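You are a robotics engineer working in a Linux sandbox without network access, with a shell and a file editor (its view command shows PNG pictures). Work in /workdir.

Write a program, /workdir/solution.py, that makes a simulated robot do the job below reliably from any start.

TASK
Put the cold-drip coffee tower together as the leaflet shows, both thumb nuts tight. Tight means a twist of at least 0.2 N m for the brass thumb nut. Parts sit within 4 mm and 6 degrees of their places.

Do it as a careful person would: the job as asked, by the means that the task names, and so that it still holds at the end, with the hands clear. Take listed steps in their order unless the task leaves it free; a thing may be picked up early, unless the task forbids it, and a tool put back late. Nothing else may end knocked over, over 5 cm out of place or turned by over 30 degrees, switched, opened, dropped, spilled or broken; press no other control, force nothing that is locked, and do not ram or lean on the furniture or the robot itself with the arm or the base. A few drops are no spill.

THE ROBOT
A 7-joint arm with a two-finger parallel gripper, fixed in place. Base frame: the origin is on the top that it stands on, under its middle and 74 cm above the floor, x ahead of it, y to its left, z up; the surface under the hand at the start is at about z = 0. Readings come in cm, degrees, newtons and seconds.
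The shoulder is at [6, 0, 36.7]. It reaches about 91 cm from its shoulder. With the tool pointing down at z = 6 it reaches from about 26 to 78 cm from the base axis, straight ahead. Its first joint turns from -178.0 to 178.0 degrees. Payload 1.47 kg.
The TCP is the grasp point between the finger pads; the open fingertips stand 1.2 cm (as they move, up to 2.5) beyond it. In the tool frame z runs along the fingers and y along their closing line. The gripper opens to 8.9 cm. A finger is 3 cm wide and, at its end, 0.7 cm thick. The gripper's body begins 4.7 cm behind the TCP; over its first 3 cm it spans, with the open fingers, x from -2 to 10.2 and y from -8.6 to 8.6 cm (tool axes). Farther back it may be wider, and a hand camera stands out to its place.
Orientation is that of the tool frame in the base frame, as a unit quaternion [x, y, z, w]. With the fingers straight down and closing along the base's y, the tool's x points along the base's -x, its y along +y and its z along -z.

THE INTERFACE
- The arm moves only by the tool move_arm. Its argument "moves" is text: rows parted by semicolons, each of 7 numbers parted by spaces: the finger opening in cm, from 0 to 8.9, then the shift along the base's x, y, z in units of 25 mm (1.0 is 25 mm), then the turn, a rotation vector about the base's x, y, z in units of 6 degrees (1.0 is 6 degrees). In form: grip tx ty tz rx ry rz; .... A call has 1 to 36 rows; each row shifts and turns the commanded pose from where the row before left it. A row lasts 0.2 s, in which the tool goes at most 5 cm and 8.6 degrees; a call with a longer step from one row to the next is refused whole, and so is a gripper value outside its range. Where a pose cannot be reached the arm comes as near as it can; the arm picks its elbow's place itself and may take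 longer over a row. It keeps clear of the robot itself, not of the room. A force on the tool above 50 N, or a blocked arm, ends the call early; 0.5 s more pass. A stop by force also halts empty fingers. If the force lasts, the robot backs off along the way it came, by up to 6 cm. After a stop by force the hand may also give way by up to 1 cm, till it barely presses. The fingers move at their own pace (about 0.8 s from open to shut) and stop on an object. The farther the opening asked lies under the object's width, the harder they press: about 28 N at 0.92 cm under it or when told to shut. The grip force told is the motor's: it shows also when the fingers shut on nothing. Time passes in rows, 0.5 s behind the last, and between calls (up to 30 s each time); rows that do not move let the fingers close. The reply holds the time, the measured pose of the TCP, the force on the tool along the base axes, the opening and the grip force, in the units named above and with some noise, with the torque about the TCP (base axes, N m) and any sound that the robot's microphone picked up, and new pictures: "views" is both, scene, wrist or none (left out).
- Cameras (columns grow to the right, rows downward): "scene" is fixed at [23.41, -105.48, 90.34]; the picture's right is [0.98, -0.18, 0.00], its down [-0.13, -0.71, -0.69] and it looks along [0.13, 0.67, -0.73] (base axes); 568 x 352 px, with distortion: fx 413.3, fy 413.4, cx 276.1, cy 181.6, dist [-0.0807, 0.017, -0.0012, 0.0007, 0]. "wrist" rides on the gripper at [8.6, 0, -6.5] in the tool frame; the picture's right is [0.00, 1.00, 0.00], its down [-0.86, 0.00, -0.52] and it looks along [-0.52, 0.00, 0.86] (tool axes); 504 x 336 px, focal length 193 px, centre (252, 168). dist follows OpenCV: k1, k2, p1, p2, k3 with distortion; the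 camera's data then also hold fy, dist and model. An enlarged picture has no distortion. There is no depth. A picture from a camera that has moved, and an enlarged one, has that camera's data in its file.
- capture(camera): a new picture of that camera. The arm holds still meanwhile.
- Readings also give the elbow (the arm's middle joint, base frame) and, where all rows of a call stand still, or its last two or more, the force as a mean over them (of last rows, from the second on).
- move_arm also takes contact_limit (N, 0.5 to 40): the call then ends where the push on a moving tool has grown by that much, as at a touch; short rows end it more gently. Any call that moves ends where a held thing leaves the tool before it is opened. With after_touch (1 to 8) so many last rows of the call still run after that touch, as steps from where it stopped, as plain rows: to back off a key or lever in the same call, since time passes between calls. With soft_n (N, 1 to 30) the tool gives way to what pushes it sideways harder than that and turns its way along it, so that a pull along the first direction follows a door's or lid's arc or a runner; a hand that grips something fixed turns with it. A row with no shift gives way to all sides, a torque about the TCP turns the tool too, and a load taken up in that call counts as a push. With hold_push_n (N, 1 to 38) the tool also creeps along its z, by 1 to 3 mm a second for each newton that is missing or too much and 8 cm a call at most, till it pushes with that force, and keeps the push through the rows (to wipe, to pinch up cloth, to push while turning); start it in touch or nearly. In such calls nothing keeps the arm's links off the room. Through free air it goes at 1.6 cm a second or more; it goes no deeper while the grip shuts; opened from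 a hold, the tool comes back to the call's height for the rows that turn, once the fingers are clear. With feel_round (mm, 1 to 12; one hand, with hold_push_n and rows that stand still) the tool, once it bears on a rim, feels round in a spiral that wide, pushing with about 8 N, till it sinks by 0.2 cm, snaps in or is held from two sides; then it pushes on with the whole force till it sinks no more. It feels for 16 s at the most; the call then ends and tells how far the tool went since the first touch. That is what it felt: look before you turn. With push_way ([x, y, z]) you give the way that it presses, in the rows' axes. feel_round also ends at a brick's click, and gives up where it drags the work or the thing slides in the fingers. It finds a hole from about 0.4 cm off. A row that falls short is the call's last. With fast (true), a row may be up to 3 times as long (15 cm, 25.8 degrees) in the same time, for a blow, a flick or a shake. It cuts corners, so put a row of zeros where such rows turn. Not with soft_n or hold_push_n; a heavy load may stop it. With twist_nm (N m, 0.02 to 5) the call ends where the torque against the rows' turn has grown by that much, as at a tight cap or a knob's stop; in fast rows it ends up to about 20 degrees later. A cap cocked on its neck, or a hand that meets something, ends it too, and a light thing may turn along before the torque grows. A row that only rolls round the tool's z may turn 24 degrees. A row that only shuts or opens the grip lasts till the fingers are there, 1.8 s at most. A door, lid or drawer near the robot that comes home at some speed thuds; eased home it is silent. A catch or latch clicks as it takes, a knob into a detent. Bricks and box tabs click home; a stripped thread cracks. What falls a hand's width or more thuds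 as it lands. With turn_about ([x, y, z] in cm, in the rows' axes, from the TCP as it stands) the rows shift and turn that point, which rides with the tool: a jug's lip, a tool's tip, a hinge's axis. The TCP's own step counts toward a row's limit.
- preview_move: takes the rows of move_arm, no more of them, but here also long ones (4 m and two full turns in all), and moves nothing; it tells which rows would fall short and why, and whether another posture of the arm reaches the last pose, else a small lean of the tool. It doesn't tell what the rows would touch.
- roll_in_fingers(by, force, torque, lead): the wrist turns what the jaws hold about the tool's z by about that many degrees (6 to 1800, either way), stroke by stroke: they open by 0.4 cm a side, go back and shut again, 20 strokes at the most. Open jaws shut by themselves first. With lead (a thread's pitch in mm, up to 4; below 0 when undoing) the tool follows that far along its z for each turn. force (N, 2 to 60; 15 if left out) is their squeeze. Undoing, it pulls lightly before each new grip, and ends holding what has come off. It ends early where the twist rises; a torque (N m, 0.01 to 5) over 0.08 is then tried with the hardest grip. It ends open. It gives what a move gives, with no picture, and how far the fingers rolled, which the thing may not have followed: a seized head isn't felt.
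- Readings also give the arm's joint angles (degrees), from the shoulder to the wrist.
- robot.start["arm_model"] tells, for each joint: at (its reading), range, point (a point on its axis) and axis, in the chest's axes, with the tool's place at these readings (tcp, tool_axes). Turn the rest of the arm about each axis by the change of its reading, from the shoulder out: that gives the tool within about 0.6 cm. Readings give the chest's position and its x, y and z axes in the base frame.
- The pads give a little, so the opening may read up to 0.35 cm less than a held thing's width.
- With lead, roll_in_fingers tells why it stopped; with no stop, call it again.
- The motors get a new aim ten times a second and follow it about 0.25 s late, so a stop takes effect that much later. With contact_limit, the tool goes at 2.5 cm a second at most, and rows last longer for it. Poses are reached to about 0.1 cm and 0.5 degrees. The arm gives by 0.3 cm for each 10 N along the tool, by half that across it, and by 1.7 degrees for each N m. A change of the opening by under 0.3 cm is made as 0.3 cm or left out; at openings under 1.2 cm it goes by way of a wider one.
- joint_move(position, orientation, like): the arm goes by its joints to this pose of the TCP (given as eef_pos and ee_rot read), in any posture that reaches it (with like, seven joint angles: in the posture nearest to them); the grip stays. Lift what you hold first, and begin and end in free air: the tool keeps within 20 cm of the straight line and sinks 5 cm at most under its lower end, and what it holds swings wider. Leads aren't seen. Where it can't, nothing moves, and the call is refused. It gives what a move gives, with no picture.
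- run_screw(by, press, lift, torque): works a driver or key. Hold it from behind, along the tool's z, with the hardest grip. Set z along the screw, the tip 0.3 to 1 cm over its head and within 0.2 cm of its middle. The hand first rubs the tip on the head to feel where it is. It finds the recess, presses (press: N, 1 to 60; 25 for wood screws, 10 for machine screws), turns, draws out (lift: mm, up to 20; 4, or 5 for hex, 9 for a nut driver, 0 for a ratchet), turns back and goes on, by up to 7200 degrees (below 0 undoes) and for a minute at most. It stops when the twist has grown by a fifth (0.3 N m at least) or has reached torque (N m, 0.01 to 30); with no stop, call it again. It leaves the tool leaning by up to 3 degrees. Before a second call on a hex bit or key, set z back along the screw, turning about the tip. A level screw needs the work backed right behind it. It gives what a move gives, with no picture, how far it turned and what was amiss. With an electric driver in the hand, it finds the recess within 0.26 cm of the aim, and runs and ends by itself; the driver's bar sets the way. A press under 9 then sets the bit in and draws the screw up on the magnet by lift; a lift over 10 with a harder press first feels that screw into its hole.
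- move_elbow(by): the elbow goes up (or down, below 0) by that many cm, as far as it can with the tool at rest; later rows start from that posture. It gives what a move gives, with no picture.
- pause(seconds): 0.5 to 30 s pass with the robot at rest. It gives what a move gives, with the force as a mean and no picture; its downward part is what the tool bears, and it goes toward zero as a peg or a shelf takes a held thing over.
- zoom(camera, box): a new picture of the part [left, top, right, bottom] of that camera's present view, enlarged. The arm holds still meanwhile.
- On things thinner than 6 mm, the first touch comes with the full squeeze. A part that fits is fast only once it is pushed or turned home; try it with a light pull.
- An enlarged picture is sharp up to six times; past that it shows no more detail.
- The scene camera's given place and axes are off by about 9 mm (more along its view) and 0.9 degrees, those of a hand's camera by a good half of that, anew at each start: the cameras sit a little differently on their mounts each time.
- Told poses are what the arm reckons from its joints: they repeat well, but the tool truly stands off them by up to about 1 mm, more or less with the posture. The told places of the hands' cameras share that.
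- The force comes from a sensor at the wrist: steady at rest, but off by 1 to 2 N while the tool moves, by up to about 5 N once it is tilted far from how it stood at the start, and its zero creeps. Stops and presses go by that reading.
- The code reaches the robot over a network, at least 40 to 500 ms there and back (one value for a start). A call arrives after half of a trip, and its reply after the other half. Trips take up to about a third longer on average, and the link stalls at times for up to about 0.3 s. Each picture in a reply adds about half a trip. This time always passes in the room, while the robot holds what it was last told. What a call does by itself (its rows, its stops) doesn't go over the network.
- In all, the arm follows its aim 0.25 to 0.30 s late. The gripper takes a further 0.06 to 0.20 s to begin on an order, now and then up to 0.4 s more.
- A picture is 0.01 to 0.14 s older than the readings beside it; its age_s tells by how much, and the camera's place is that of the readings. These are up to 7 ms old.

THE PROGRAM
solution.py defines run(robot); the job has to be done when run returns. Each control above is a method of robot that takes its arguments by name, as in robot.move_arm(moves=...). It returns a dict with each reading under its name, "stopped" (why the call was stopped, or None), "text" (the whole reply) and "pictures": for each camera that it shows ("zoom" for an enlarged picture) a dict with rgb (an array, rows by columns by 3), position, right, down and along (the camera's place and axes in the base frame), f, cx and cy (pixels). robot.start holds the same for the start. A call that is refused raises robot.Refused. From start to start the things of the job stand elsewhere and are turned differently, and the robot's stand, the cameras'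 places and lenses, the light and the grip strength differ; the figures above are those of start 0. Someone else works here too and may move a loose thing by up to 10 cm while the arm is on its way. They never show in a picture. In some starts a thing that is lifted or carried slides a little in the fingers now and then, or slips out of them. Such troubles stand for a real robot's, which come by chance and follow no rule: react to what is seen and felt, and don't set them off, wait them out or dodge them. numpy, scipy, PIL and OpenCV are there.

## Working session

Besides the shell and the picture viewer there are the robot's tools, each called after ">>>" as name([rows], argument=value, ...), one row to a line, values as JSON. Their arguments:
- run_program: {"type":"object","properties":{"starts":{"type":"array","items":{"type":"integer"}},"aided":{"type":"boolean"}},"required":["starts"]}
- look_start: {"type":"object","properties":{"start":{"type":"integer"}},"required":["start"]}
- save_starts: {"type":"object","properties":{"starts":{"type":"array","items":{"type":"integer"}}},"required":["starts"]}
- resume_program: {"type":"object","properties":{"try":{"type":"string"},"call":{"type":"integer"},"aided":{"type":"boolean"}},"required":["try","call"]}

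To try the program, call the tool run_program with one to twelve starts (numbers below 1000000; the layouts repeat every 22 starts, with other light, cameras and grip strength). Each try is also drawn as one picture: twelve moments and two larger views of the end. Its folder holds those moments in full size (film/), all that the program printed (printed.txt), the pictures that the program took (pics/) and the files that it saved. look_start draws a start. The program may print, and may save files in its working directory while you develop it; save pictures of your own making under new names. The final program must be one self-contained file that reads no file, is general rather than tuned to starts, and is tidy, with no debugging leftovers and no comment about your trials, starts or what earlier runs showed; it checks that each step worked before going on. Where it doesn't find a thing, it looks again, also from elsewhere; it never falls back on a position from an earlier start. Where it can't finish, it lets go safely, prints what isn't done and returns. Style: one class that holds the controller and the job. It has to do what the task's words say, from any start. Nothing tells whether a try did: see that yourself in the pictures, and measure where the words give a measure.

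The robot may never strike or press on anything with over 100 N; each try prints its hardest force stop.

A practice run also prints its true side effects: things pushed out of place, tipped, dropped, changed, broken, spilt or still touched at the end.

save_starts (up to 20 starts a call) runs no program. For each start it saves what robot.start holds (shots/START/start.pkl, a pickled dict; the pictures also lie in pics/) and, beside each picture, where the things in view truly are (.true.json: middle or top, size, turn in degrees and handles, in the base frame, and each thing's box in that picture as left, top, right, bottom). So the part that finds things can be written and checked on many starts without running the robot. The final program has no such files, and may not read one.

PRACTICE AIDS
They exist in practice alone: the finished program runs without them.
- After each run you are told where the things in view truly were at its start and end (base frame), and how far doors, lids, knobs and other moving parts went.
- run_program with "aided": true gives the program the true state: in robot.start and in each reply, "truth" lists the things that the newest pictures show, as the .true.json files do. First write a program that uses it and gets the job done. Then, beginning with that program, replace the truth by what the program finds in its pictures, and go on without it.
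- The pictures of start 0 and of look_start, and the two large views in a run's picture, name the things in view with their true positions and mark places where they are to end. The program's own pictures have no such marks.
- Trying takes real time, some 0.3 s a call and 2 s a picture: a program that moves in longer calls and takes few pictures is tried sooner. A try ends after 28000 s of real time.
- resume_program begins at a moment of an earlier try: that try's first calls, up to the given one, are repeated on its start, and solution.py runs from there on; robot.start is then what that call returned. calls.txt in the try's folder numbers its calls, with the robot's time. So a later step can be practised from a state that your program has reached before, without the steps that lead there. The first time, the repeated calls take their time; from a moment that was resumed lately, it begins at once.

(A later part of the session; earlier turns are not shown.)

```bash
cd /workdir && cat src/c_job.py
```

```text
    # ---- handling

    def take(self, name, plan):
        """Pick a part up as planned. False if it has moved meanwhile or is not got at, so that a new plan is needed."""
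        width, before = plan.grip.width, self.parts[name]
        room = self.clearance(raised(plan.tool, np.arange(0, HOVER)), width + 0.9, self.obstacles(without=name))[0].min()
        opening = width + np.clip(2 * room - 0.3, 0.9, 2)
        self.failed.append(plan.tool)
        self.set_grip(min(opening, self.grip))
        if not self.reach(plan.tool, HOVER):
            return False
        self.set_grip(opening)
        if not (above := self.inspect(name)):
            self.missed.append(before)
            self.relocate(name, before)
            return False
        seen, moved = self.parts[name], twist_between(before, self.parts[name])
        if np.linalg.norm(moved[:3]) > min(room, 0.7) + 0.15 or np.linalg.norm(moved[3:]) > 5:
            self.failed.pop()
            return False
        tool = seen @ inverse(before) @ plan.tool
        if not self.can_follow(self.line(tool, 1.0)):
            return False
        self.slide(raised(tool, HOVER - 0.5))
        arrived = self.slide(tool, 0.5, contact_limit=5)
        beside = self.inspect(name)
        if not (arrived and beside and np.linalg.norm((self.parts[name] - seen)[:3, 3]) < 0.4):
            self.slide(raised(tool, HOVER))
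            return False
        place, _ = self.refine(name, self.parts[name], [above, beside], np.r_[self.freedom(name, seen), [UPWARD]], hold=0.3)
        self.set_grip(width - 1.2)
        if not max(width - 0.55, 0.05) < self.reading["gripper_width"] < width + 0.35:
            self.set_grip(opening)
            self.shift(HOVER * EZ)
            return False
        self.failed.pop()
        planned = inverse(plan.grip.pose)
        off = twist_between(planned, inverse(self.tool) @ place @ inverse(seen) @ tool @ planned)
        self.held, self.width = name, width
        self.in_hand = self.seated = nudge(planned, off * [1, 0, 1, 0, 1, 0])  # the pads centre it and square it up
        del self.parts[name]
        self.measure_held(standing=True)
        path = raised(self.aim, np.arange(0, HOVER + 0.1, 1))
        gap = self.clearance(path, width, self.obstacles(), self.load)[0]
        blocked = np.flatnonzero(gap < min(gap[0] - 0.3, 0.5))
        self.follow(path[:max(blocked[0] - 1, 3)] if len(blocked) else path)
        return True

    def let_go(self, place):
        """Open the fingers and draw the hand up off the part, which stays at place."""
        name, self.held = self.held, None
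        self.parts[name] = place
        self.set_grip(self.width + 1.2)
        self.shift(HOVER * EZ)

    def put_aside(self):
        """Set the held part on the table where there is room, as nearly upright as its grip allows."""
        name, near = self.held, self.measure_held()
        for choice, release in enumerate(releases_of(name)):
            for place in self.rank_places(self.free_places(name, near, release), (0, HOVER))[:12:4]:
                if self.reach(place @ inverse(self.in_hand), HOVER):
                    self.measure_held()
                    self.slide(raised(place, 0.9) @ inverse(self.in_hand), 1.0)
                    self.slide(raised(place, -0.5) @ inverse(self.in_hand), 0.2, contact_limit=4)
                    self.let_go(raised(place, -0.3))
                    if choice:
                        self.fallen.add(name)
                        self.relocate(name, place)
                    return
        raise Trouble(f"the {name} can't be set down as it is held")

    def fetch(self, name, detours_only=False):
        """Pick a part up in a way that suits its seat, first moving it to where that can be done if need be."""
        patience = 12
        for _ in range(10):
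            plan = Record(cost=np.inf) if detours_only else self.choose_grasp(name, self.seats(name), rises_of(name))
            detour = self.plan_detour(name) if plan.cost > patience else plan
            direct = plan.cost <= detour.cost + patience / 2
            if not np.isfinite(min(plan.cost, detour.cost)):
                raise Trouble(f"there is no way to take the {name}")
            if self.take(name, plan if direct else detour):
                if direct or detours_only:
                    return
                self.put_aside()
                patience *= 3
        raise Trouble(f"the {name} could not be picked up")

    def plan_detour(self, name):
        """The best way to take a part to a free place, setting it as nearly upright as can be."""
        for release in releases_of(name):
            plan = self.choose_grasp(name, self.free_places(name, self.parts[name], release), (0, HOVER), False)
            if np.isfinite(plan.cost):
                break
        return plan

    def align(self, goal):
        """Bring the held part to a nearby pose as exactly as the arm's steps allow, and give its place."""
        for _ in range(5):
            place = self.measure_held()
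            error = twist_between(place, goal)
            if np.abs(error[3:]).max() > 0.5:
                self.slide(goal @ inverse(self.in_hand), 1.0)
            elif np.abs(error[:3] / [1, 1, 3]).max() > 0.055:
                self.shift(error[:3], 1.0)
            else:
                return place
        return self.measure_held()

    # ---- the job

    def seats(self, name):
        """The poses, all alike, that a part is to have in the tower."""
        base, offset = STEPS[name]
        return self.parts[base] @ pose(offset) @ turns_of(name)

    def in_seat(self, name, rise=0):
        """Whether a part, as last measured, is in its seat or no more than rise over it."""
        middle = [shape_of(name).height / 2 * EZ]
        x, y, z = (carry(self.parts[name], middle) - carry(self.seats(name)[0], middle))[0]
        return np.linalg.norm([x, y, z - np.clip(z, 0, rise)]) < 0.4 and tilt_of(self.parts[name]) < 6 + 10 * rise

    def sight_seat(self, name):
        """Carry the held part up to its seat, and measure from there what it goes onto."""
        for second_try in (False, True):
            if second_try:
                self.find_tower()
            mouth = raised(self.choose_seat(), kind_of(name).entry)
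            stations = self.stations_for(mouth[:3, 3], raised(mouth, 3) @ inverse(self.in_hand))
            if any(self.visit(station) and self.inspect(STEPS[name][0], mouth[:3, 3]) for station in stations):
                return
        raise Trouble(f"the seat of the {name} is not to be seen")

    def trials(self, name, target):
        """Poses round a seat at which to try the held part, each with the push that is allowed there."""
        if name != "valve":
            return [(target, 3.5)] + [(pose(by) @ target, 7) for by in (0 * EX, *(0.1 * circle(5)), *(0.2 * circle(7)))]
        knob, closing = target @ pose(KNOB * EZ), inverse(self.in_hand)[:3, 1]  # the camera can't tell well how it has rocked
        return [(knob @ turn(closing, rock) @ inverse(knob) @ target, 3.5) for rock in (0, 3, -3, 6, -6, 9.5, -9.5)]

    def insert(self, name):
        """Lower the held part into its seat, trying a little to the sides where it catches."""
        part = kind_of(name)
        self.sight_seat(name)
        self.measure_held()
        target, height = self.choose_seat(), part.entry + 0.6
        self.travel(raised(target, part.drop) @ inverse(self.in_hand), part.entry + 2 - part.drop)
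        self.slide(raised(target, height) @ inverse(self.in_hand), 1.0)
        for trial, push in self.trials(name, target):
            above = self.align(raised(trial, height))[2, 3] - target[2, 3] - part.drop
            top = self.tool[2, 3]
            self.shift(-(above + 0.15) * EZ, 0.15, contact_limit=push)
            short = above - (top - self.tool[2, 3])
            if short < np.clip((part.entry - part.drop) / 2, 0.3, 0.7 + 0.8 * part.drop):
                self.let_go(raised(target, part.thread))
                return
            height = part.drop + short + 0.6
            self.shift(0.6 * EZ)
        self.shift((part.entry + 2 - height) * EZ, 0.5)
        raise Trouble(f"the {name} does not go into its seat")

    def tighten(self, name):
        """Turn a nut that is on its stud down, and tell whether it got tight."""
        nut, grip, seat = kind_of(name), grips_for(name, 0)[0].pose, self.seats(name)[0]
        self.parts[name] = pose([*self.parts[name][:2, 3], max(self.parts[name][2, 3], seat[2, 3])])
        tools = raised(self.seats(name), nut.thread) @ grip
        tool = tools[self.strain(name, tools, nut.width, nut.width + 1.2, (0, 4)).argmin()]
        self.set_grip(nut.width + 1.2)
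        self.travel(tool, 4)
        tight = False
        if self.inspect(name) and self.slide(pose([*self.parts[name][:2, 3], tool[2, 3]], tool[:3, :3]), 0.4, contact_limit=5):
            tight = any("torque" in str(self.call("roll_in_fingers", by=1000, torque=0.23, lead=LEAD)["stopped"])
                        for _ in range(3))
            self.call("roll_in_fingers", by=45, force=60, torque=0.4, lead=LEAD)
            self.parts[name] = pose([*self.parts[name][:2, 3], seat[2, 3]])
            self.set_grip(nut.width + 1.2)
        self.shift(HOVER * EZ)
        return tight

    def check(self, name):
        """Tell whether a part that was put into the tower sits in its seat."""
        seat = self.parts[name]
        if not self.review(name):
            try:
                self.relocate(name, seat)
            except Trouble:
                print(f"The {name} is hidden; it was felt to go home and lies nowhere else.")
                self.parts[name] = seat
        return self.in_seat(name)

    def recover(self, name):
        """Find a part that was not seen or has slipped away: in the tower if it was lost over its seat, or on the table."""
        near, seat = self.parts["stand"] if self.lost is None else self.lost, self.seats(name)[0]
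        if np.linalg.norm((near - seat)[:2, 3]) < 2:
            self.parts[name] = seat
            self.shift(HOVER * EZ)
            if self.review(name):
                return
        self.relocate(name, near)

    def fit(self, name):
        """Put one part in its place, trying again after each mishap."""
        thread = kind_of(name).thread
        for _ in range(6):
            try:
                if self.held:
                    self.put_aside()
                if name not in self.parts:
                    self.recover(name)
                if not self.in_seat(name, thread):
                    self.fetch(name)
                    self.insert(name)
                tight = not thread or self.tighten(name)
                if self.check(name) and tight:
                    middle = shape_of(name).height / 2 * EZ
                    self.parts[name] = pose([*carry(self.parts[name], [middle])[0, :2], self.seats(name)[0, 2, 3]],
                                            self.seats(name)[0, :3, :3])
                    return
                print(f"Trying again: the {name} is not home.")
            except Trouble as trouble:
                print(f"Trying again: {trouble}.")
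        raise Trouble(f"the {name} could not be fitted")

    def gather(self):
        """Bring within easy reach any part to which the growing tower would bar the way."""
        loose, later = dict(self.parts), {}
        for name in STEPS:
            if name in loose:
                later[name] = self.plan_detour(name).cost
            self.parts[name] = self.seats(name)[0]
        self.parts = loose
        for name, cost in later.items():
            if cost > 15 and self.plan_detour(name).cost < cost - 5:
                try:
                    self.fetch(name, detours_only=True)
                    self.put_aside()
                except Trouble as trouble:
                    print(f"Leaving the {name} for later: {trouble}.")

    def build(self):
        if not self.parts:
            self.survey()
            self.gather()
        for name in STEPS:
            if name not in self.done:
                self.fit(name)
                self.done.append(name)

    def withdraw(self):
        """Set down whatever is still in the hand, and take the hand well away from the work."""
        with contextlib.suppress(Trouble):
            if self.held:
                self.put_aside()
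        with contextlib.suppress(Trouble):
            if self.held:
                self.shift(-self.aim[2, 3] * EZ, 0.4, contact_limit=4)
                self.let_go(self.tool @ self.in_hand)
            any(self.visit(tool) for tool in from_polar(self.lookouts) if np.linalg.norm((tool - self.aim)[:2, 3]) > 18)

    def work(self):
        try:
            self.build()
        except Trouble as trouble:
            print(f"Giving up: {trouble}.")
        self.withdraw()
        left = [name for name in STEPS if name not in self.done]
        print(f"Not done: {', '.join(left)}." if left else "The tower is together and both nuts are tight.")


def run(robot):
    TowerBuilder(robot).work()
```

```bash
cd /workdir && cat src/geo.py src/hand.py
```

```text
import contextlib
import functools
import itertools
from types import SimpleNamespace as Record

import cv2
import numpy as np
from scipy import ndimage
from scipy.spatial import ConvexHull, cKDTree
from scipy.spatial.transform import Rotation

# Lengths are in cm and angles in degrees. A pose is a 4 x 4 matrix.
EX, EY, EZ = np.eye(3)


def shape(solids, rims=(), walls=(), frames=(), glass=(), under=((), ())):
    """A part in its own frame: origin under its middle, z up, x along it.

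    solids and glass: (x, z0, z1, half length or radius, half width or 0 for a cylinder)
    rims: circles (x, z, radius); walls: sides of cylinders or cones (x, z0, z1, radius[, top radius]);
    frames: level rectangles (z, half length, half width); under: the rims and walls that show once it has fallen over
    """
    return Record(opaque=list(solids), solids=list(solids) + list(glass), rims=list(rims), walls=list(walls),
                  frames=list(frames), under=under, height=max(s[2] for s in list(solids) + list(glass)))


def shelf(end_hole):
    return shape([(0, 0, 1.4, 8.7, 2.8)], [(0, 1.39, 1.85)] + [(x, 1.39, end_hole) for x in POSTS],
                 frames=[(1.38, 8.7, 2.79), (0, 8.7, 2.79)])


def vessel(radius, top):
    return shape([(0, 0, 0.8, 1.4, 0), (0, 0.8, 2.6, 1.7, 0)],
                 [(0, top, radius), (0, top, radius - 0.22), (0, 2.75, radius), (0, 2.96, 1.19)],
                 [(0, 2.8, top, radius)], glass=[(0, 2.6, top + 0.13, radius, 0)],
                 under=([(0, 0, 1.4)], [(0, 0, 0.8, 1.4, 1.7), (0, 0.8, 2.5, 1.7)]))


POSTS = (-6.8, 6.8)
POST_STEPS = ((2.3, 11.4, 0.95), (11.4, 21.4, 0.63), (21.4, 24.2, 0.39))
SHAPES = {
    "stand": shape([(0, 0, 0.4, 9.8, 6.1), (0, 0.4, 2.3, 9.5, 5.8)]
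                   + [(x, *step, 0) for x in POSTS for step in POST_STEPS],
                   [(0, 2.77, 3.47), (0, 2.71, 3.19)]
                   + [(x, z, r) for x in POSTS for z, r in ((11.38, 0.95), (21.38, 0.61), (24.17, 0.3))],
                   [(x, *step) for x in POSTS for step in POST_STEPS]),
    "beaker": shape([], [(0, 6.66, 2.9), (0, 6.66, 2.68), (0, 0.24, 2.9), (0, 0.6, 2.66)], [(0, 0.3, 6.6, 2.9)],
                    glass=[(0, 0, 6.8, 2.9, 0)], under=([(0, 2.15, 2.9), (0, 4.35, 2.9)], [])),
    "dark shelf": shelf(0.72),
    "cup": vessel(2.5, 7.28),
    "filter": shape([(0, 0, 0.26, 2.05, 0), (0, 0.26, 4.6, 0.25, 0), (0, 4.6, 6.0, 0.7, 0)],
                    [(0, 0.26, 2.04), (0, 5.85, 0.69), (0, 4.64, 0.7)], [(0, 0.3, 4.6, 0.25), (0, 4.7, 5.8, 0.7)],
                    under=([(0, 0, 2.04)], [])),
    "pale shelf": shelf(0.46),
    "nut": shape([(0, 0, 0.45, 0.9, 0), (0, 0.45, 1.6, 1.35, 0)], [(0, 1.6, 0.43), (0, 1.48, 1.32), (0, 0.53, 1.34)],
                 under=([(0, 0, 0.89), (0, 0, 0.43)], [(0, 0.5, 1.5, 1.35), (0, 0, 0.45, 0.9)])),
    "tank": vessel(2.9, 9.06),
    "lid": shape([(0, 0, 0.7, 2.55, 0), (0, 0.7, 1.9, 2.9, 0)],
                 [(0, 1.78, 2.9), (0, 0.68, 2.9), (0, 1.88, 0.54), (0, 1.72, 0.4)], [(0, 0.7, 1.8, 2.9)],
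                 under=([(0, 0.03, 2.53), (0, 0, 0.4)], [])),
    "valve": shape([(0, 0.8, 7.1, 0.23, 0), (0, 7.1, 8.7, 1.1, 0), (0, 0, 0.8, 0.06, 0)],
                   [(0, 0.02, 0.06), (0, 7.14, 1.08), (0, 8.64, 1.08)],
                   [(0, 0, 0.8, 0.06, 0.23), (0, 0.8, 7.1, 0.23), (0, 7.1, 8.7, 1.09)]),
    "holder": shape([(0, 0, 4.0, 2.6, 2.6)], [(0, 3.97, 0.38)], frames=[(3.96, 2.6, 2.6), (0, 2.6, 2.6)]),
}


def rotation(vectors):
    """The rotation matrices for rotation vectors (..., 3)."""
    flat = Rotation.from_rotvec(np.radians(vectors).reshape(-1, 3)).as_matrix()
    return flat.reshape(np.shape(vectors) + (3,))


def turn(axis, degrees):
    """The pose that turns about an axis through the origin; degrees may be an array."""
    return pose(np.zeros(3), rotation(np.multiply.outer(degrees, axis)))


def pose(position, axes=np.eye(3)):
    position = np.asarray(position, float)
    result = np.zeros(np.broadcast_shapes(position.shape[:-1], axes.shape[:-2]) + (4, 4))
    result[..., :3, :3], result[..., :3, 3], result[..., 3, 3] = axes, position, 1
    return result


def raised(frame, by):
    return pose(np.multiply.outer(by, EZ)) @ frame


def inverse(frame):
    return np.linalg.inv(frame)


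def carry(frame, points):
    """Points (..., n, 3) taken from a frame's own axes into those that it is given in."""
    return np.asarray(points) @ np.swapaxes(frame[..., :3, :3], -1, -2) + frame[..., None, :3, 3]


def nudge(frame, twist):
    """A pose shifted by twist[:3] and turned about its own origin by the rotation vector twist[3:]."""
    return pose(frame[..., :3, 3] + twist[..., :3], rotation(twist[..., 3:]) @ frame[..., :3, :3])


def twist_between(first, second):
    """The twist by which nudge takes the first pose to the second."""
    shift, spin = (second - first)[..., :3, 3], second[..., :3, :3] @ np.swapaxes(first[..., :3, :3], -1, -2)
    spin = Rotation.from_matrix(spin.reshape(-1, 3, 3)).as_rotvec(degrees=True)
    return np.concatenate([shift, spin.reshape(shift.shape)], axis=-1)


def unit(vectors):
    return vectors / (np.linalg.norm(vectors, axis=-1, keepdims=True) + 1e-12)


def circle(count):
    angle = np.linspace(0, 2 * np.pi, count, endpoint=False)
    return np.c_[np.cos(angle), np.sin(angle), 0 * angle]


def lack(value, wanted):
    return np.maximum(wanted - value, 0)


def depth_in(solid, points):
    """Signed distance from a solid of points given in its part's frame."""
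    x, z0, z1, hx, hy = solid
    up = np.abs(points[..., 2] - (z0 + z1) / 2) - (z1 - z0) / 2
    if hy:
        sides = [np.abs(points[..., 0] - x) - hx, np.abs(points[..., 1]) - hy, up]
    else:
        sides = [np.hypot(points[..., 0] - x, points[..., 1]) - hx, up]
    return np.sqrt(sum(np.maximum(s, 0) ** 2 for s in sides)) + np.minimum(np.maximum.reduce(sides), 0)


def hidden_by(solid, points, eye, grow):
    """Whether the solid lies between each point and the eye, all given in its part's frame."""
    x, z0, z1, hx, hy = solid
    start, way = points - [x, 0, (z0 + z1) / 2], eye - points + 1e-9
    half = np.array([hx, hy or hx, (z1 - z0) / 2]) + grow
    near, far = np.sort([(-half - start) / way, (half - start) / way], axis=0)
    enter, leave = np.maximum(near.max(axis=1), 0), np.minimum(far.min(axis=1), 1)
    if not hy:
        a, b = (way[:, :2] ** 2).sum(axis=1), (start * way)[:, :2].sum(axis=1)
        root = np.sqrt(np.maximum(b * b - a * ((start[:, :2] ** 2).sum(axis=1) - half[0] ** 2), 0))
        enter, leave = np.maximum(enter, (-b - root) / a), np.minimum(leave, (-b + root) / a)
    return leave > enter


def tilt_of(place):
    return np.degrees(np.arccos(np.clip(place[2, 2], -1, 1)))


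def outline(model, place, eye, spacing):
    """Points along the edges of a part at a place as seen from the eye, and the edges' directions there."""
    points, ways, eye = [], [], carry(inverse(place), [eye])[0]
    more_rims, more_walls = model.under if tilt_of(place) > 45 else ((), ())

    def line(a, b):
        count = max(int(np.linalg.norm(np.subtract(b, a)) / spacing), 3)
        points.append(np.linspace(a, b, count + 2)[1:-1])
        ways.append(np.tile(unit(np.subtract(b, a)), (count, 1)))

    for x, z, radius in [*model.rims, *more_rims]:
        ring = circle(max(int(2 * np.pi * radius / spacing), 16))
        points.append([x, 0, z] + radius * ring)
        ways.append(np.cross(EZ, ring))
    for x, z0, z1, *radii in [*model.walls, *more_walls]:
        off = np.hypot(eye[0] - x, eye[1])
        if off > 2 * radii[0]:
            for side in (-1, 1):
                angle = np.arctan2(eye[1], eye[0] - x) + side * np.arccos(radii[0] / off)
                out = np.array([np.cos(angle), np.sin(angle), 0])
                line([x, 0, z0] + radii[0] * out, [x, 0, z1] + radii[-1] * out)
    for z, hx, hy in model.frames:
        corners = [(hx, hy, z), (-hx, hy, z), (-hx, -hy, z), (hx, -hy, z)]
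        for a, b in zip(corners, corners[1:] + corners[:1]):
            line(a, b)
    return carry(place, np.concatenate(points)), np.concatenate(ways) @ place[:3, :3].T


def skin(solids, spacing):
    """Points on the tops and sides of solids."""
    points = []
    for x, z0, z1, hx, hy in solids:
        if hy:
            xs, ys = np.meshgrid(*(np.linspace(-h, h, int(2 * h / spacing) + 2) for h in (hx, hy)))
            top = np.c_[xs.ravel(), ys.ravel()]
            rim = top[(np.abs(top) == [hx, hy]).any(axis=1)]
        else:
            rings = [r * circle(int(6.3 * r / spacing) + 3)[:, :2] for r in np.arange(hx, 0, -spacing)]
            top, rim = np.concatenate(rings), rings[0]
        points.append(np.c_[top, np.full(len(top), z1)] + x * EX)
        points += [np.c_[rim, np.full(len(rim), z)] + x * EX for z in np.arange(z0, z1 - 0.2, 1.5 * spacing)]
    return np.concatenate(points)


def sample(image, pixels):
    """The image read between its pixels; zero outside of it."""
    flat = (pixels.reshape(-1, pixels.shape[-2], 2) - 0.5).astype(np.float32)
    values = [cv2.remap(image, flat[i:i + 30000], None, cv2.INTER_LINEAR) for i in range(0, len(flat), 30000)]
    return np.concatenate(values).reshape(pixels.shape[:-1] + image.shape[2:])


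def edge_field(image, blur, faint=1.5):
    """Edge directions as (cos, sin) of the doubled angle; the length nears 1 on any clear edge."""
    smooth = cv2.GaussianBlur(image, (0, 0), blur)
    gx, gy = (cv2.Sobel(smooth, -1, dx, 1 - dx, scale=blur / 8) for dx in (1, 0))
    energy = (gx * gx + gy * gy).mean(axis=2)
    level = energy + 0.5 * cv2.GaussianBlur(energy, (0, 0), 2 * blur) + faint ** 2
    return 1.3 * np.dstack([(gx * gx - gy * gy).mean(axis=2), 2 * (gx * gy).mean(axis=2)]) / level[..., None]


def edge_peaks(image, pixels, normals, reach, length):
    """Across each edge point: the offsets at which the image has an edge of that length, and how clear each is."""
    offsets = np.arange(-reach - 3, reach + 3.1, 0.5)
    across = pixels[:, None] + offsets[:, None] * normals[:, None]
    along = (normals[:, ::-1] * [1, -1])[:, None]
    profile = np.mean([sample(image, across + step * along) for step in np.linspace(-0.5, 0.5, 5) * length], axis=0)
    slope = 2 * np.sqrt((ndimage.gaussian_filter1d(profile, 1.6, axis=1, order=1) ** 2).mean(axis=2)) + 1e-6
    before, here, after = slope[:, 5:-7], slope[:, 6:-6], slope[:, 7:-5]
    peak = (here > before) & (here >= after)
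    exact = offsets[6:-6] + peak * 0.25 * (before - after) / np.minimum(before - 2 * here + after, -1e-6)
    rival = ndimage.maximum_filter1d(slope, 13, axis=1)[:, 6:-6]
    return exact, peak * here ** 2 / (here ** 2 + 2.5 ** 2) * here / rival


def highest(image, count):
    """Rows and columns of an image's highest peaks."""
    peaks = np.argwhere(image == ndimage.maximum_filter(image, 9))
    return peaks[np.argsort(-image[tuple(peaks.T)])[:count]]


def shape_of(name):
    return SHAPES[name.rstrip(" 12")]


def grid(*spans):
    """All sums of multiples of the vectors in spans, each given as (vector, reach, step)."""
    ranges = [np.outer(np.arange(-round(reach / step), round(reach / step) + 1) * step, vector)
              for vector, reach, step in spans]
    return np.array([sum(parts) for parts in itertools.product(*ranges)])


SHOULDER = np.array([6, 0, 36.7])
DOWN = turn(EX, 180)
ACROSS = turn(EZ, 90)
LENS = pose([8.64, 0, -6.43]) @ turn(EY, -31.15) @ ACROSS
WIDE_F, WIDE_SIZE = 192.8, np.array([504, 336])
OPEN, HOVER = 8.9, 7.0
CELL, MAP_SIZE = 0.4, 320
LEVEL, UPWARD = np.eye(6)[[0, 1, 5]], np.eye(6)[2]
HAND_SOLIDS = [(0, -8, -4.7, 2.1, 5.0), (0, -15, -8, 3.4, 5.0), (0, -18, -15, 5.2, 0), (0, -28, -18, 4.2, 0),
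               (-4.35, -11.8, -8.2, 1.15, 1.6), (9.05, -9.6, -6.4, 1.65, 1.25),
               (4.3, -14, -10.6, 0.8, 0.5), (5.8, -13, -9.5, 0.7, 0.5), (7.2, -12, -8.5, 0.7, 0.5)]

# The arm, from the shoulder out: each joint's offset from the one before, and its axis.
ARM = [(SHOULDER, EZ), (0 * EZ, EY), (29.3 * EZ, EZ), (5.25 * EX, EY), ((-7.76, 0, 34.25), EZ), (0 * EZ, EY),
       ((-7.6, 0, 9.71), EZ)]
JOINT_MIDDLE, JOINT_PLAY = np.array([0, 1, 0, 89, 0, 41.5, 0]), np.array([175, 117, 175, 92, 175, 136.5, 175])
FOLD_LIMITS = np.array([171, 152])  # of the elbow and the wrist, where the arm goes by its joints
JOINT_LEVERS = np.array([1.1, 1.1, 0.5, 0.9, 0.4, 0.5, 0.2])  # about how far the hand goes for each degree
# Its links: the joint that carries each, its two ends in that joint's frame, and its radius.
LINKS = [(5, (0, 2, 0), (0, -5.5, 0), 4.2), (5, (0, 0, 0), (-7.6, 0, 0), 4.0), (4, (0, -5.5, 0), (0, 0, -12), 4.3),
         (4, (0, 0, -12), (0, 0, -26), 4.4), (3, (-7.76, 0, 20.25), (0, -6.5, 0), 4.8), (3, (0, 2.8, 0), (0, -6.5, 0), 4.8)]
WRIST_ROLLS = np.array([0, -45, 45, -100, 100])
MAST = np.array([-10.5, 17, 0])  # the pole on the robot's plate


def fingertip(opening):
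    """How far the fingertips stand beyond the TCP at an opening."""
    return np.sqrt(5.5 ** 2 - (opening / 2 - 0.9) ** 2) - 3.0


def finger_solids(opening):
    """The fingers and their links, in the tool frame turned so that x runs along the closing line."""
    tip, half = fingertip(opening), opening / 2
    link, knuckle = (5.05 + 0.02 * opening - 0.0155 * opening ** 2) / 2, 4.2 + 0.26 * opening
    return [(side * (half + out), back, front, hx, hy) for side in (-1, 1)
            for out, back, front, hx, hy in ((0.35, tip - 3.9, tip, 0.35, 1.6), (1.0, tip - 3.9, tip - 0.9, 0.35, 0.85),
                                             (1.4, tip - 7.5, tip - 3.7, 1.5, 1.4),
                                             (link, -knuckle - 4, 1.3 - knuckle, link, 1.4))]


def dot(first, second):
    return (first * second).sum(axis=-1, keepdims=True)


def swing(vectors, axes, degrees):
    """Vectors turned about axes that stand square to them."""
    return vectors * np.cos(np.radians(degrees)) + np.cross(axes, vectors) * np.sin(np.radians(degrees))


def angle_about(axes, first, second):
    return np.degrees(np.arctan2(dot(np.cross(first, second), axes), dot(first, second)))[..., 0]


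def elbow_for(flange, along, pivot):
    """The arm whose sixth axis is pivot, with the elbow as little swivelled from straight up as that allows."""
    wrist = flange + 7.6 * np.cross(pivot, along)
    span = np.linalg.norm(wrist - SHOULDER, axis=-1, keepdims=True)
    out, level = (wrist - SHOULDER) / span, unit(np.cross(EZ, wrist - SHOULDER))
    dip = np.degrees(np.arccos(np.clip((35.12 ** 2 + span ** 2 - 29.77 ** 2) / (2 * 35.12 * span), -1, 1)))
    under, beside = dot(np.cross(level, out), pivot), dot(level, pivot)
    sine = dot(out, pivot) / np.tan(np.radians(dip + 12.75)) / np.hypot(under, beside)
    swivel = np.degrees(np.arctan2(under, beside) + np.arcsin(np.clip(sine, -1, 1)))
    side = swing(level, out, -swivel)
    lower = swing(out, side, dip)
    return Record(wrist=wrist, elbow=wrist - 35.12 * lower, forearm=swing(lower, side, 12.75), side=side,
                  spare=64.89 - span[..., 0], swivel=(np.abs(swivel) + 3000 * np.maximum(np.abs(sine) - 1, 0))[..., 0])


def posture(tools, roll=0):
    """The arm for tool poses (joint angles, swivel, reach to spare) that keeps the elbow up and the wrist near a roll."""
    along = tools[..., :3, 2]
    flange = tools[..., :3, 3] - 24.68 * along
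    plain = unit(np.cross(np.cross(along, np.cross(EZ, flange - SHOULDER)), along))
    rolls = np.linspace(-90, 90, 37).reshape(-1, *[1] * along.ndim)
    trial = elbow_for(flange, along, swing(plain, along, rolls))
    cost = (trial.swivel ** 2 + (60 * np.maximum(0.3 - trial.spare, 0)) ** 2 + (0.6 * (rolls[..., 0] - roll)) ** 2)[..., None]
    weights = np.exp((cost.min(axis=0) - cost) / 60)
    pivot = swing(plain, along, (weights * rolls).sum(axis=0) / weights.sum(axis=0))
    arm = elbow_for(flange, along, pivot)
    upper = swing(unit(arm.elbow - SHOULDER), arm.side, -10.16)
    hinge = np.cross(EZ, upper)
    hinge = unit(hinge * np.sign(dot(hinge, arm.side)) + 0.005 * arm.side * [1, 1, 0])
    arm.joints = np.stack([angle_about(EZ, EY, hinge), angle_about(hinge, EZ, upper), angle_about(upper, hinge, arm.side),
                           angle_about(arm.side, upper, -arm.forearm) + 180, angle_about(arm.forearm, arm.side, pivot),
                           angle_about(pivot, arm.forearm, along), angle_about(along, -pivot, tools[..., :3, 1])], axis=-1)
    return arm


def arm_frames(joints):
    """The frames of the arm's seven joints and, last, that of the tool."""
    frames = [np.eye(4)]
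    for (offset, axis), angle in zip(ARM, np.moveaxis(joints, -1, 0)):
        frames.append(frames[-1] @ pose(offset) @ turn(axis, angle))
    return frames[1:] + [frames[-1] @ pose(14.97 * EZ) @ turn(EZ, 180)]


def track(joints, tools):
    """The joint angles for nearby tool poses, by the least motion of the joints, as the arm itself goes there."""
    *frames, tool = arm_frames(joints)
    axes = np.stack([frame[..., :3, :3] @ axis for frame, (_, axis) in zip(frames, ARM)], axis=-2)
    levers = np.stack([(tool - frame)[..., :3, 3] for frame in frames], axis=-2)
    effects = np.concatenate([np.radians(np.cross(axes, levers)), axes], axis=-1)
    pull = np.linalg.solve(np.swapaxes(effects, -1, -2) @ effects + 1e-5 * np.eye(6), twist_between(tool, tools)[..., None])
    return joints + (effects @ pull)[..., 0]


def unflipped(joints):
    """The same postures, with the shoulder's joints set so that the upper arm is not rolled over."""
    over = np.sign(joints[..., 2:3]) * (np.abs(joints[..., 2:3]) > 90)
    return (joints * (1 - 2 * np.abs(over) * np.eye(7)[1]) + 180 * over * [1, 0, -1, 0, 0, 0, 0] + 180) % 360 - 180


def arm_gap(joints, cloud):
    """How near the arm's links come to a cloud of points, to the table, and to the berth that the robot gives its mast.

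    A wall may stand right behind the robot, so the elbow also keeps over the robot's own plate.
    """
    frames, tree = arm_frames(joints), cKDTree(cloud)
    elbow, wrist = ((frames[joint][..., :3, 3] - SHOULDER)[..., :2] for joint in (3, 5))
    gaps = [16.5 + dot(elbow, unit(wrist))[..., 0]]
    for joint, first, second, radius in LINKS:
        centres = carry(frames[joint], np.linspace(first, second, int(np.linalg.norm(np.subtract(second, first)) / 2) + 2))
        gaps.append(np.minimum(tree.query(centres, distance_upper_bound=9)[0], centres[..., 2]).min(axis=-1) - radius)
        gaps.append(3 * (np.linalg.norm((centres - MAST)[..., :2], axis=-1).min(axis=-1) - radius - 6.3))
    return np.minimum(np.min(gaps, axis=0), 4)


def joint_play(joints):
    return (JOINT_PLAY - np.abs(joints - JOINT_MIDDLE)).min(axis=-1)


def to_polar(tool):
    """A tool pose as radius, bearing, height, lean (two angles) and spin about the arm's first axis."""
    x, y, z = tool[:3, 3] - SHOULDER * [1, 1, 0]
    bearing = np.degrees(np.arctan2(y, x))
    local = turn(EZ, -bearing) @ tool @ DOWN
    lean = unit(np.cross(EZ, local[:3, 2])) * np.degrees(np.arccos(np.clip(local[2, 2], -1, 1)))
    upright = turn(lean, -1) @ local
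    return np.array([np.hypot(x, y), bearing, z, *lean[:2], angle_about(EZ, EX, upright[:3, 0])])


def from_polar(polar):
    radius, bearing, z, lean_x, lean_y, spin = np.moveaxis(np.asarray(polar, float), -1, 0)
    offset = pose(np.stack([radius, 0 * z, z], axis=-1))
    lean = turn(np.stack([lean_x, lean_y, 0 * z], axis=-1), 1)
    return pose(SHOULDER * [1, 1, 0]) @ turn(EZ, bearing) @ offset @ lean @ turn(EZ, spin) @ DOWN


def without_repeats(stations):
    """Stations of the joints, less those on the way that hardly differ from the first or the last."""
    ends = np.array([stations[0], stations[-1]])
    between = [station for station in stations[1:-1] if np.linalg.norm((ends - station) * JOINT_LEVERS, axis=1).min() > 2]
    return [ends[0], *between, ends[1]]


def sweep(stations, step):
    """Joint angles along straight lines between stations, the hand going about so far from each to the next."""
    steps = [stations[0]]
    for first, second in zip(stations, stations[1:]):
        count = int(np.linalg.norm((second - first) * JOINT_LEVERS) / step) + 1
        steps += list(np.linspace(first, second, count + 1)[1:])
    return np.array(steps)
```

```bash
cd /workdir && cat src/job.py src/c_head.py src/c_motion.py
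```

```text
TINT_AXES = np.array([[0, 1, 0], [1, -1, 0], [0, -1, 1]]).T  # from colours to green, red less green, blue less green


def kind(tint, period=0, width=0, low=0, band=(0, 0), offsets=(0,), entry=0, drop=0, thread=0, tilts=(0,)):
    """How a part looks and is handled.

    tint: its colour against the table; period: the turn after which it looks the same, 0 if round;
    width: between the pads; low: the pads' lowest point; band: the heights by which they hold it;
    offsets: where along it they may do so; entry: how far over its seat it first meets the tower;
    drop: how far over its seat it is let go, where the hand has no room farther down;
    thread: how far over its seat it stays till it is screwed down;
    tilts: those at which it can rest on the table, the usual one first
    """
    return Record(tint=np.array(tint), period=period, width=width, low=low, band=band, offsets=offsets,
                  entry=entry, drop=drop, thread=thread, tilts=tilts)


ALONG_SHELF = (0, -1.3, 1.3, -2.65, 2.65, -4.5, 4.5, -6.5, 6.5)
KINDS = {
    "stand": kind((-0.3, 0.2, -0.1), 180),
    "beaker": kind((0.2, -0.14, 0.06), 0, 5.8, 3.8, (3.8, 6.8), entry=0.4, tilts=(0, 90)),
    "dark shelf": kind((-0.37, 0.23, -0.13), 180, 5.6, 0.25, (0, 1.4), ALONG_SHELF, 12.8, 1.0),
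    "cup": kind((-0.37, 0.35, -0.55), 0, 5.0, 4.4, (4.4, 7.4), entry=2.6, tilts=(0, 68, 90, 180)),
    "filter": kind((0.37, -0.05, 0.04), 0, 1.4, 4.75, (4.5, 6.0), entry=4.5, tilts=(0, 104)),
    "pale shelf": kind((0.47, 0.13, -0.12), 180, 5.6, 0.25, (0, 1.4), ALONG_SHELF, 2.8),
    "nut": kind((0.15, 0.17, -0.62), 0, 2.7, 0.35, (0.45, 1.6), entry=1.4, drop=0.8, thread=0.8, tilts=(0, 90, 180)),
    "tank": kind((-0.3, -0.4, 0.38), 0, 5.8, 6.0, (6.0, 9.2), entry=2.6, tilts=(0, 59, 90, 180)),
    "lid": kind((-0.33, 0.22, -0.11), 0, 5.8, 0.8, (0.7, 1.9), entry=0.7, tilts=(0, 90, 180)),
    "valve": kind((-0.3, 0.15, -0.47), entry=7.1, drop=2.2, tilts=(82.5,)),
    "holder": kind((0.55, 0.12, -0.11), 90),
}
LEAD = 1.25  # of the studs' thread, in mm
KNOB = 7.9  # from the valve's tip to the middle of its knob
# The leaflet's order: each part, what it goes onto, and its seat there.
STEPS = {
    "beaker": ("stand", (0, 0, 2.4)),
    "dark shelf": ("stand", (0, 0, 11.4)),
    "cup": ("dark shelf", (0, 0, -1.2)),
    "filter": ("cup", (0, 0, 3.0)),
    "pale shelf": ("stand", (0, 0, 21.4)),
    "nut 1": ("stand", (POSTS[0], 0, 22.8)),
    "nut 2": ("stand", (POSTS[1], 0, 22.8)),
    "tank": ("pale shelf", (0, 0, -1.2)),
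    "lid": ("tank", (0, 0, 8.5)),
    "valve": ("lid", (0, 0, -5.2)),
}
# Where the hand looks from, in polar terms, with bearings counted from the spot that the scene camera aims at.
AHEAD = [(38, -14, 38, 0, -10, 0), (45, 0, 38, 0, -10, 0), (38, 14, 38, 0, -10, 0), (71, 12, 38, 0, -31, 0),
         (64, 4, 38, 0, -31, 0), (71, -4, 38, 0, -31, 0), (64, -12, 38, 0, -31, 0)]
ASIDE = [(64, 24, 38, 0, -31, 0), (45, 28, 38, 0, -10, 0), (38, 42, 38, 0, -10, 0), (45, 56, 38, 0, -10, 0),
         (36, 68, 38, 0, -10, 0), (31, 84, 38, 0, 0, 0), (40, 90, 38, 0, -10, 0), (31, 106, 38, 0, 0, 0)]
AGAIN = [(76, 5, 38, 0, -40, 0), (60, 9, 38, 0, 0, 90), (36, 20, 38, 0, 0, -60), (55, 35, 38, 0, 0, 60),
         (50, 60, 38, 0, 0, 60), (45, 78, 38, 0, 0, 0), (42, 110, 38, 0, 0, 0), (31, 128, 38, 0, 0, 0)]
OWN_BODY = np.concatenate([skin([(0, 7, 10, 13.6, 17.3)], 1.3) + 4.2 * EY,
                           skin([(0, 0, 7, 11, 0), (6, 10, 28, 6.3, 0), (6, 28, 44, 10, 0)], 2.5),
                           skin([(0, 10, 70, 2.5, 0)], 2.5) + MAST])


def kind_of(name):
    return KINDS[name.rstrip(" 12")]


def turns_of(name):
    """The turns about a part's own axis that leave it as it is."""
    return turn(EZ, np.arange(0, 360, kind_of(name).period or 12))


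def rises_of(name):
    """Heights over its seat through which a part is lowered."""
    part = kind_of(name)
    return np.unique([part.drop, *np.arange(part.drop, part.entry, 3), part.entry + 2])


def pinch(width, low, band, pitch):
    """The tool's pose, leaning by pitch, whose pads reach down to low and bear evenly on a band of heights at x = 0."""
    frame = turn(EY, pitch) @ DOWN
    pad = carry(frame, grid((EX, 1.6, 0.1), (EZ, 1.9, 0.1)) + (fingertip(width) - 1.9) * EZ)
    rise = low - pad[:, 2].min()
    return pose([-pad[(pad[:, 2] + rise >= band[0]) & (pad[:, 2] + rise <= band[1]), 0].mean(), 0, rise]) @ frame


def grounded(name, place):
    """A part's place, raised as far as need be for it not to reach into the table."""
    return raised(place, lack(carry(place, skin(shape_of(name).solids, 0.15))[:, 2].min(), 0))


@functools.cache
def resting(name, tilt):
    """The pose of a tilted part that just touches the table."""
    return grounded(name, turn(EY, tilt))


def rest_of(name, place):
    return min(kind_of(name).tilts, key=lambda tilt: abs(tilt - tilt_of(place)))


def hold(cost, width, low, band, along, skew=0):
    """A place for the pads on a resting part; along: how far along the table; skew: how far off square they stand."""
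    return Record(cost=cost, width=width, low=low, band=band, along=along, skew=skew)


def holds_on(name, tilt):
    """Where a part that rests at a tilt can be held."""
    part, (_, bottom, top, _, _), knob, needle = kind_of(name), shape_of(name).solids[-1], (0.9, 1.3), (0.3, 0.8)
    if name == "valve":
        return [hold(0, 2.2, 0.2, knob, 8), hold(3, 2.2, 0.55, knob, 8), hold(2, 2.2, 0.2, knob, 8.5),
                hold(4, 2.2, 0.2, knob, 9), hold(6, 0.46, 0.15, needle, 5), hold(8, 0.46, 0.15, needle, 3),
                *(hold(4 + abs(skew) / 8, 2.4, 0.2, knob, KNOB, skew) for skew in (-42, -25, 25, 42))]
    if tilt == 0:
        return [hold(offset ** 2 / 15, part.width, part.low, part.band, offset) for offset in part.offsets]
    if tilt == 180:
        return [hold(0, part.width, max(top - bottom - 2.6, 0.2), (0, top - bottom), 0)]
    holds = []
    for _, low, high, radius, _ in shape_of(name).solids:
        for height in {max(high - 1.8, (low + high) / 2), (low + high) / 2}:
            x, _, z = carry(resting(name, tilt), [height * EZ])[0]
            holds += [hold(cost + lack(height, top - 1.8) / 2 + 3 * (high < top), 2 * radius, max(z - under, 0.2),
                           (z - 0.2, z + 0.2), x) for cost, under in ((0, 1.3), (2, 0.7))]
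    return holds


@functools.cache
def grips_for(name, tilt):
    """Ways to hold a resting part, the plainest first: what each costs, its width, and the tool's pose in the part's frame."""
    grips, body = [], carry(resting(name, tilt), skin(shape_of(name).solids, 0.5))
    for spot, pitch in itertools.product(holds_on(name, tilt), range(-60, 41, 10)):
        facings = {180: ((pitch + 40) / 25) ** 2, 0: 3 + abs(pitch) / 20} if tilt % 180 else {0: abs(pitch) / 20 + (pitch > 0)}
        for facing, awkward in facings.items():
            tool = pose(spot.along * EX) @ turn(EZ, facing + spot.skew) @ pinch(spot.width, spot.low, spot.band, pitch)
            fingers = finger_solids(spot.width + 0.9 * bool(spot.skew))
            if (min(depth_in(solid, carry(inverse(tool), body)).min() for solid in HAND_SOLIDS) > 0.3
                    and min(depth_in(solid, carry(inverse(tool @ ACROSS), body)).min() for solid in fingers) > -0.05):
                grips.append(Record(cost=spot.cost + awkward, width=spot.width, skew=spot.skew,
                                    pose=inverse(resting(name, tilt)) @ tool))
    return sorted(grips, key=lambda grip: grip.cost)


def releases_of(name):
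    """Poses over the table in which a part may be let go, the most upright and the lowest first.

    A flat part that is let go on a slant drops onto its foot.
    """
    tilts = {*kind_of(name).tilts, *((35, 55, 70) if 180 in kind_of(name).tilts and shape_of(name).height < 2 else ())}
    choices = sorted(itertools.product(tilts, (0.3, 1, 2, 3)), key=lambda choice: choice[0] / 30 + choice[1])
    return [raised(resting(name, tilt), height) for tilt, height in choices]


class Trouble(Exception):
    """A step did not go as it should."""


class TowerBuilder:
    """Puts the cold-drip tower together, seeing with the hand camera and feeling with the wrist."""

    def __init__(self, robot):
        self.robot, self.reading = robot, robot.start
        self.aim, self.grip = self.tool, OPEN  # what the arm and the fingers were last told
        self.lens = LENS  # the camera's pose in the tool frame
        self.parts = {}  # the pose of each part that is not in the hand
        self.held = self.in_hand = None  # the name of the part in the hand, and its pose in the tool frame
        self.seated = None  # that pose as it was when the part was gripped, or after it last slid
        self.width = 0  # of the part in the hand, between the pads
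        self.clutter = np.zeros((0, 3))  # points on things that are no part of the job
        self.yard = None  # the edges of the area in which the parts lay
        self.corner = None  # where the map of the table begins
        self.lost = None  # where a part that is missing was last
        self.fallen = set()  # the parts that may have fallen over
        self.missed = []  # places at which a part was looked for in vain
        self.failed = []  # grasps that did not work
        self.lookouts = []  # the stations from which the table was surveyed
        self.done = []

    # ---- moving

    def call(self, control, **arguments):
        """Work a control of the robot, and notice if the part in the hand has gone."""
        self.reading = getattr(self.robot, control)(**arguments)
        lag = twist_between(self.aim, self.tool)
        if self.reading["stopped"] or np.abs(lag / [1, 1, 1, 4, 4, 4]).max() > 0.3:
            self.aim = self.tool
        elif control in ("move_arm", "joint_move"):
            self.aim = nudge(self.aim, 0.3 * lag)
        if self.held and self.reading["gripper_width"] < max(self.width - 0.7, 0.05):
            name, self.held, self.lost = self.held, None, self.tool @ self.in_hand
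            self.fallen.add(name)
            raise Trouble(f"the {name} slipped out of the fingers")
        return self.reading

    @property
    def tool(self):
        return pose(self.reading["eef_pos"], Rotation.from_quat(self.reading["ee_rot"]).as_matrix())

    @property
    def load(self):
        return self.held and (self.held, self.in_hand)

    @property
    def joints(self):
        return np.array(self.reading["joint angles"])

    def rows(self, tools):
        twists = [twist_between(a, b) / [2.5, 2.5, 2.5, 6, 6, 6] for a, b in zip([self.aim, *tools], tools)]
        return "; ".join(" ".join(f"{value:.4f}" for value in (self.grip, *twist)) for twist in twists)

    def follow(self, tools, **options):
        """Lead the tool through poses. False if something stopped it."""
        for batch in np.array_split(tools, -(-len(tools) // 36)):
            moves, self.aim = self.rows(batch), batch[-1]
            if self.call("move_arm", moves=moves, **options)["stopped"]:
                return False
        return True

    def can_follow(self, tools):
        """Whether the arm reaches these poses one after the other without a link touching anything."""
        joints = np.array(list(itertools.accumulate(tools, track, initial=self.joints)))
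        return (arm_gap(joints, self.obstacles()).min() > 0.1
                and "would fall short" not in self.robot.preview_move(moves=self.rows(tools)))

    def line(self, goal, step):
        twist = twist_between(self.aim, goal)
        count = int(max(np.linalg.norm(twist[:3]) / step, np.linalg.norm(twist[3:]) / 5)) + 1
        return nudge(self.aim, np.outer(np.arange(1, count + 1) / count, twist))

    def slide(self, goal, step=2.0, **options):
        return self.follow(self.line(goal, step), **options)

    def shift(self, by, step=2.0, **options):
        return self.slide(pose(by) @ self.aim, step, **options)

        self.grip = float(np.clip(opening, 0, OPEN))
        self.follow([self.aim])

    def rest(self):
        self.call("pause", seconds=0.5)

    def obstacles(self, without=None):
        return np.concatenate([carry(at, skin(shape_of(name).solids, 0.7)) for name, at in self.parts.items()
                               if name != without] + [self.clutter])

    def clearance(self, tools, opening, cloud, load=None):
        """At each tool pose: how near the hand and its load (name, pose in the hand) come to things, and to the table."""
        bodies = [(HAND_SOLIDS, np.eye(4)), (finger_solids(opening), ACROSS)]
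        if load:
            bodies.append((shape_of(load[0]).solids, load[1]))
        local = carry(inverse(tools).astype(np.float32), np.concatenate([cloud, OWN_BODY]).astype(np.float32))
        which, index = np.nonzero((np.abs(local[..., 0]) < 19) & (np.abs(local[..., 1]) < 13)
                                  & (np.abs(local[..., 2] + 8) < 23))
        gap, height = np.full(len(tools), 9.0), np.full(len(tools), 9.0)
        for solids, frame in bodies:
            inner, up = carry(inverse(frame), local[which, index]), (tools @ frame)[:, 2]
            np.minimum.at(gap, which, np.minimum.reduce([depth_in(solid, inner) for solid in solids]))
            for x, z0, z1, hx, hy in solids:
                flank = np.abs(up[:, :2]) @ [hx, hy] if hy else hx * np.hypot(up[:, 0], up[:, 1])
                height = np.minimum(height, up[:, 3] + x * up[:, 0] + np.minimum(z0 * up[:, 2], z1 * up[:, 2]) - flank)
        return gap, height

    def postures(self, tools, rise, cloud):
        """For each tool pose that is come to from straight above: what the best posture costs, and its joints up there."""
        arm = posture(tools[:, None], WRIST_ROLLS)
        joints, gap, play = arm.joints, 9, 90
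        for height in np.linspace(0, rise, int(np.ceil(rise / 2.5)) + 1):
            joints = track(joints, raised(tools[:, None], height))
            gap, play = np.minimum(gap, arm_gap(joints, cloud)), np.minimum(play, joint_play(joints))
        play = np.minimum(play, 2 * (FOLD_LIMITS - joints[..., [3, 5]]).min(axis=-1))
        spare = np.minimum(arm.spare, posture(raised(tools[:, None], rise), WRIST_ROLLS).spare)
        cost = ((arm.swivel / 25) ** 2 + (WRIST_ROLLS / 100) ** 2 + (arm.joints[..., 6] / 180) ** 2
                + lack(spare, 1.5) + 50 * lack(spare, 0.3) + 0.7 * lack(gap, 3) ** 2 + 15 * lack(gap, 0.8) + lack(play, 10) / 2
                + lack(arm.joints[..., 5], 5) / 12 + 15 * lack(0.1, tools[:, None, 2, 2] + 0.3))
        cost[(spare < 0.05) | (gap < 0.2) | (play < 1) | (arm.swivel > 45)] = np.inf
        return cost.min(axis=1), unflipped(joints[np.arange(len(tools)), cost.argmin(axis=1)])

    def routes(self, start, goal):
        """Stations in polar terms for ways between two poses: plain ones first, then ones with chance detours."""
        plain = []
        for z, (near, far), out in itertools.product(max(start[2], goal[2]) + np.arange(0, 45, 4),
                                                     ((0, 99), (30, 66), (38, 54)), (0, 5)):
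            if z < max(54, start[2] + 1, goal[2] + 1) and (not out or start[0] < 30):
                plain.append([start + [out, 0, 0.5, 0, 0, 0]] * (out > 0)
                             + [np.r_[np.clip(end[0], near, far), end[1], z, end[3:]] for end in (start, goal)])
        yield plain
        chance = np.random.default_rng(0)
        for _ in range(4):
            detours = chance.normal(size=(40, 2, 6)) * [5, 8, 4, 8, 8, 15] + [0, 0, 6, 0, 0, 0]
            leans = np.where([0, 0, 0, 1, 1, 0], chance.choice([0, 0.5, 1], size=(40, 1, 1)), 1)
            routes = [np.array([start + a, *plain[chance.integers(len(plain))][-2:], goal + b]) for a, b in detours]
            yield [*(routes * leans), *(routes * leans)[:20, 1:3]]

    def ways_to(self, goal):
        """Stations of the joints that lead to a posture well clear of everything, the shortest way first."""
        cloud, opening = self.obstacles(), self.reading["gripper_width"]
        for routes in self.routes(to_polar(self.tool), to_polar(arm_frames(goal)[-1])):
            cost, joints = self.postures(from_polar(np.concatenate(routes)), 0, cloud)
            ways, rated = [[self.joints, goal]], []
            for own in np.split(np.arange(len(cost)), np.cumsum([len(route) for route in routes])[:-1]):
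                if np.isfinite(cost[own]).all():
                    ways.append(without_repeats([self.joints, *joints[own], goal]))
            for way in sorted(ways, key=lambda way: len(sweep(way, 3))):
                joints = sweep(way, 3)
                if len(rated) > 1 and len(joints) > min(cost for cost, _ in rated):
                    break
                gap = np.min([*self.clearance(arm_frames(joints)[-1], opening, cloud, self.load), arm_gap(joints, cloud)], axis=0)
                if gap[1:].min() > min(0.8, gap[0], gap[-1]) - 0.1 and joint_play(joints[1:]).min() > 0:
                    ease = np.minimum(np.arange(len(gap)), np.arange(len(gap))[::-1])
                    wanted = np.minimum(3.5, min(gap[0], gap[-1]) + ease)
                    rated.append((len(joints) + 3 * (lack(gap, wanted) ** 2).sum(), way))
            yield from (way for _, way in sorted(rated, key=lambda pair: pair[0]))

    def go(self, way):
        """Take the joints through stations, in legs so short that the robot has no cause to choose another way.

        A leg that the robot refuses is tried in rows, and ends the way: the result is then False.
        """
        for joints in sweep(way, 70)[1:]:
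            leg, self.aim = sweep([self.joints, joints], 1.4), arm_frames(joints)[-1]
            try:
                stopped = self.call("joint_move", position=self.aim[:3, 3].tolist(), like=joints.tolist(),
                                    orientation=Rotation.from_matrix(self.aim[:3, :3]).as_quat().tolist())["stopped"]
                refused = False
            except self.robot.Refused:
                self.aim, tools, refused = self.tool, arm_frames(leg[1:37])[-1], True
                stopped = self.can_follow(tools) and not self.follow(tools)
            if stopped:
                self.shift(2 * EZ)
                raise Trouble("the arm was stopped on its way")
            if refused:
                return False
        return True

    def climb(self):
        """Lift the tool in rows, up or away from the robot, if there is room for that."""
        outward = unit((self.aim[:3, 3] - SHOULDER) * [1, 1, 0])
        for by in (7 * EZ, 5 * (EZ + outward), 6 * outward):
            tools = self.line(pose(by) @ self.aim, 1.5)
            gap = self.clearance(tools, self.reading["gripper_width"], self.obstacles(), self.load)[0]
            if tools[-1, 2, 3] < 55 and gap.min() > min(gap[0], 0.8) - 0.1 and self.can_follow(tools):
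                return self.follow(tools)
        return False

    def reach(self, tool, rise=0):
        """Go through free air to a height over a pose, ready to come down to it. False if there is no way."""
        (cost, joints), stuck = self.postures(tool[None], rise, self.obstacles()), 0
        for _ in range(8 * bool(np.isfinite(cost[0]))):
            before, way = self.joints, next(itertools.islice(self.ways_to(joints[0]), stuck, None), None)
            if way is None or stuck > 1:
                if self.aim[2, 3] > 40 and not stuck or not self.climb():
                    break
            elif self.go(way) or (np.allclose(self.aim, raised(tool, rise), atol=0.1) and self.can_follow(self.line(tool, 2))):
                return True
            stuck = stuck + 1 if np.allclose(self.joints, before, atol=3) else 0
        return False

    def travel(self, tool, rise):
        if not self.reach(tool, rise):
            raise Trouble("there is no free way for the arm")
```

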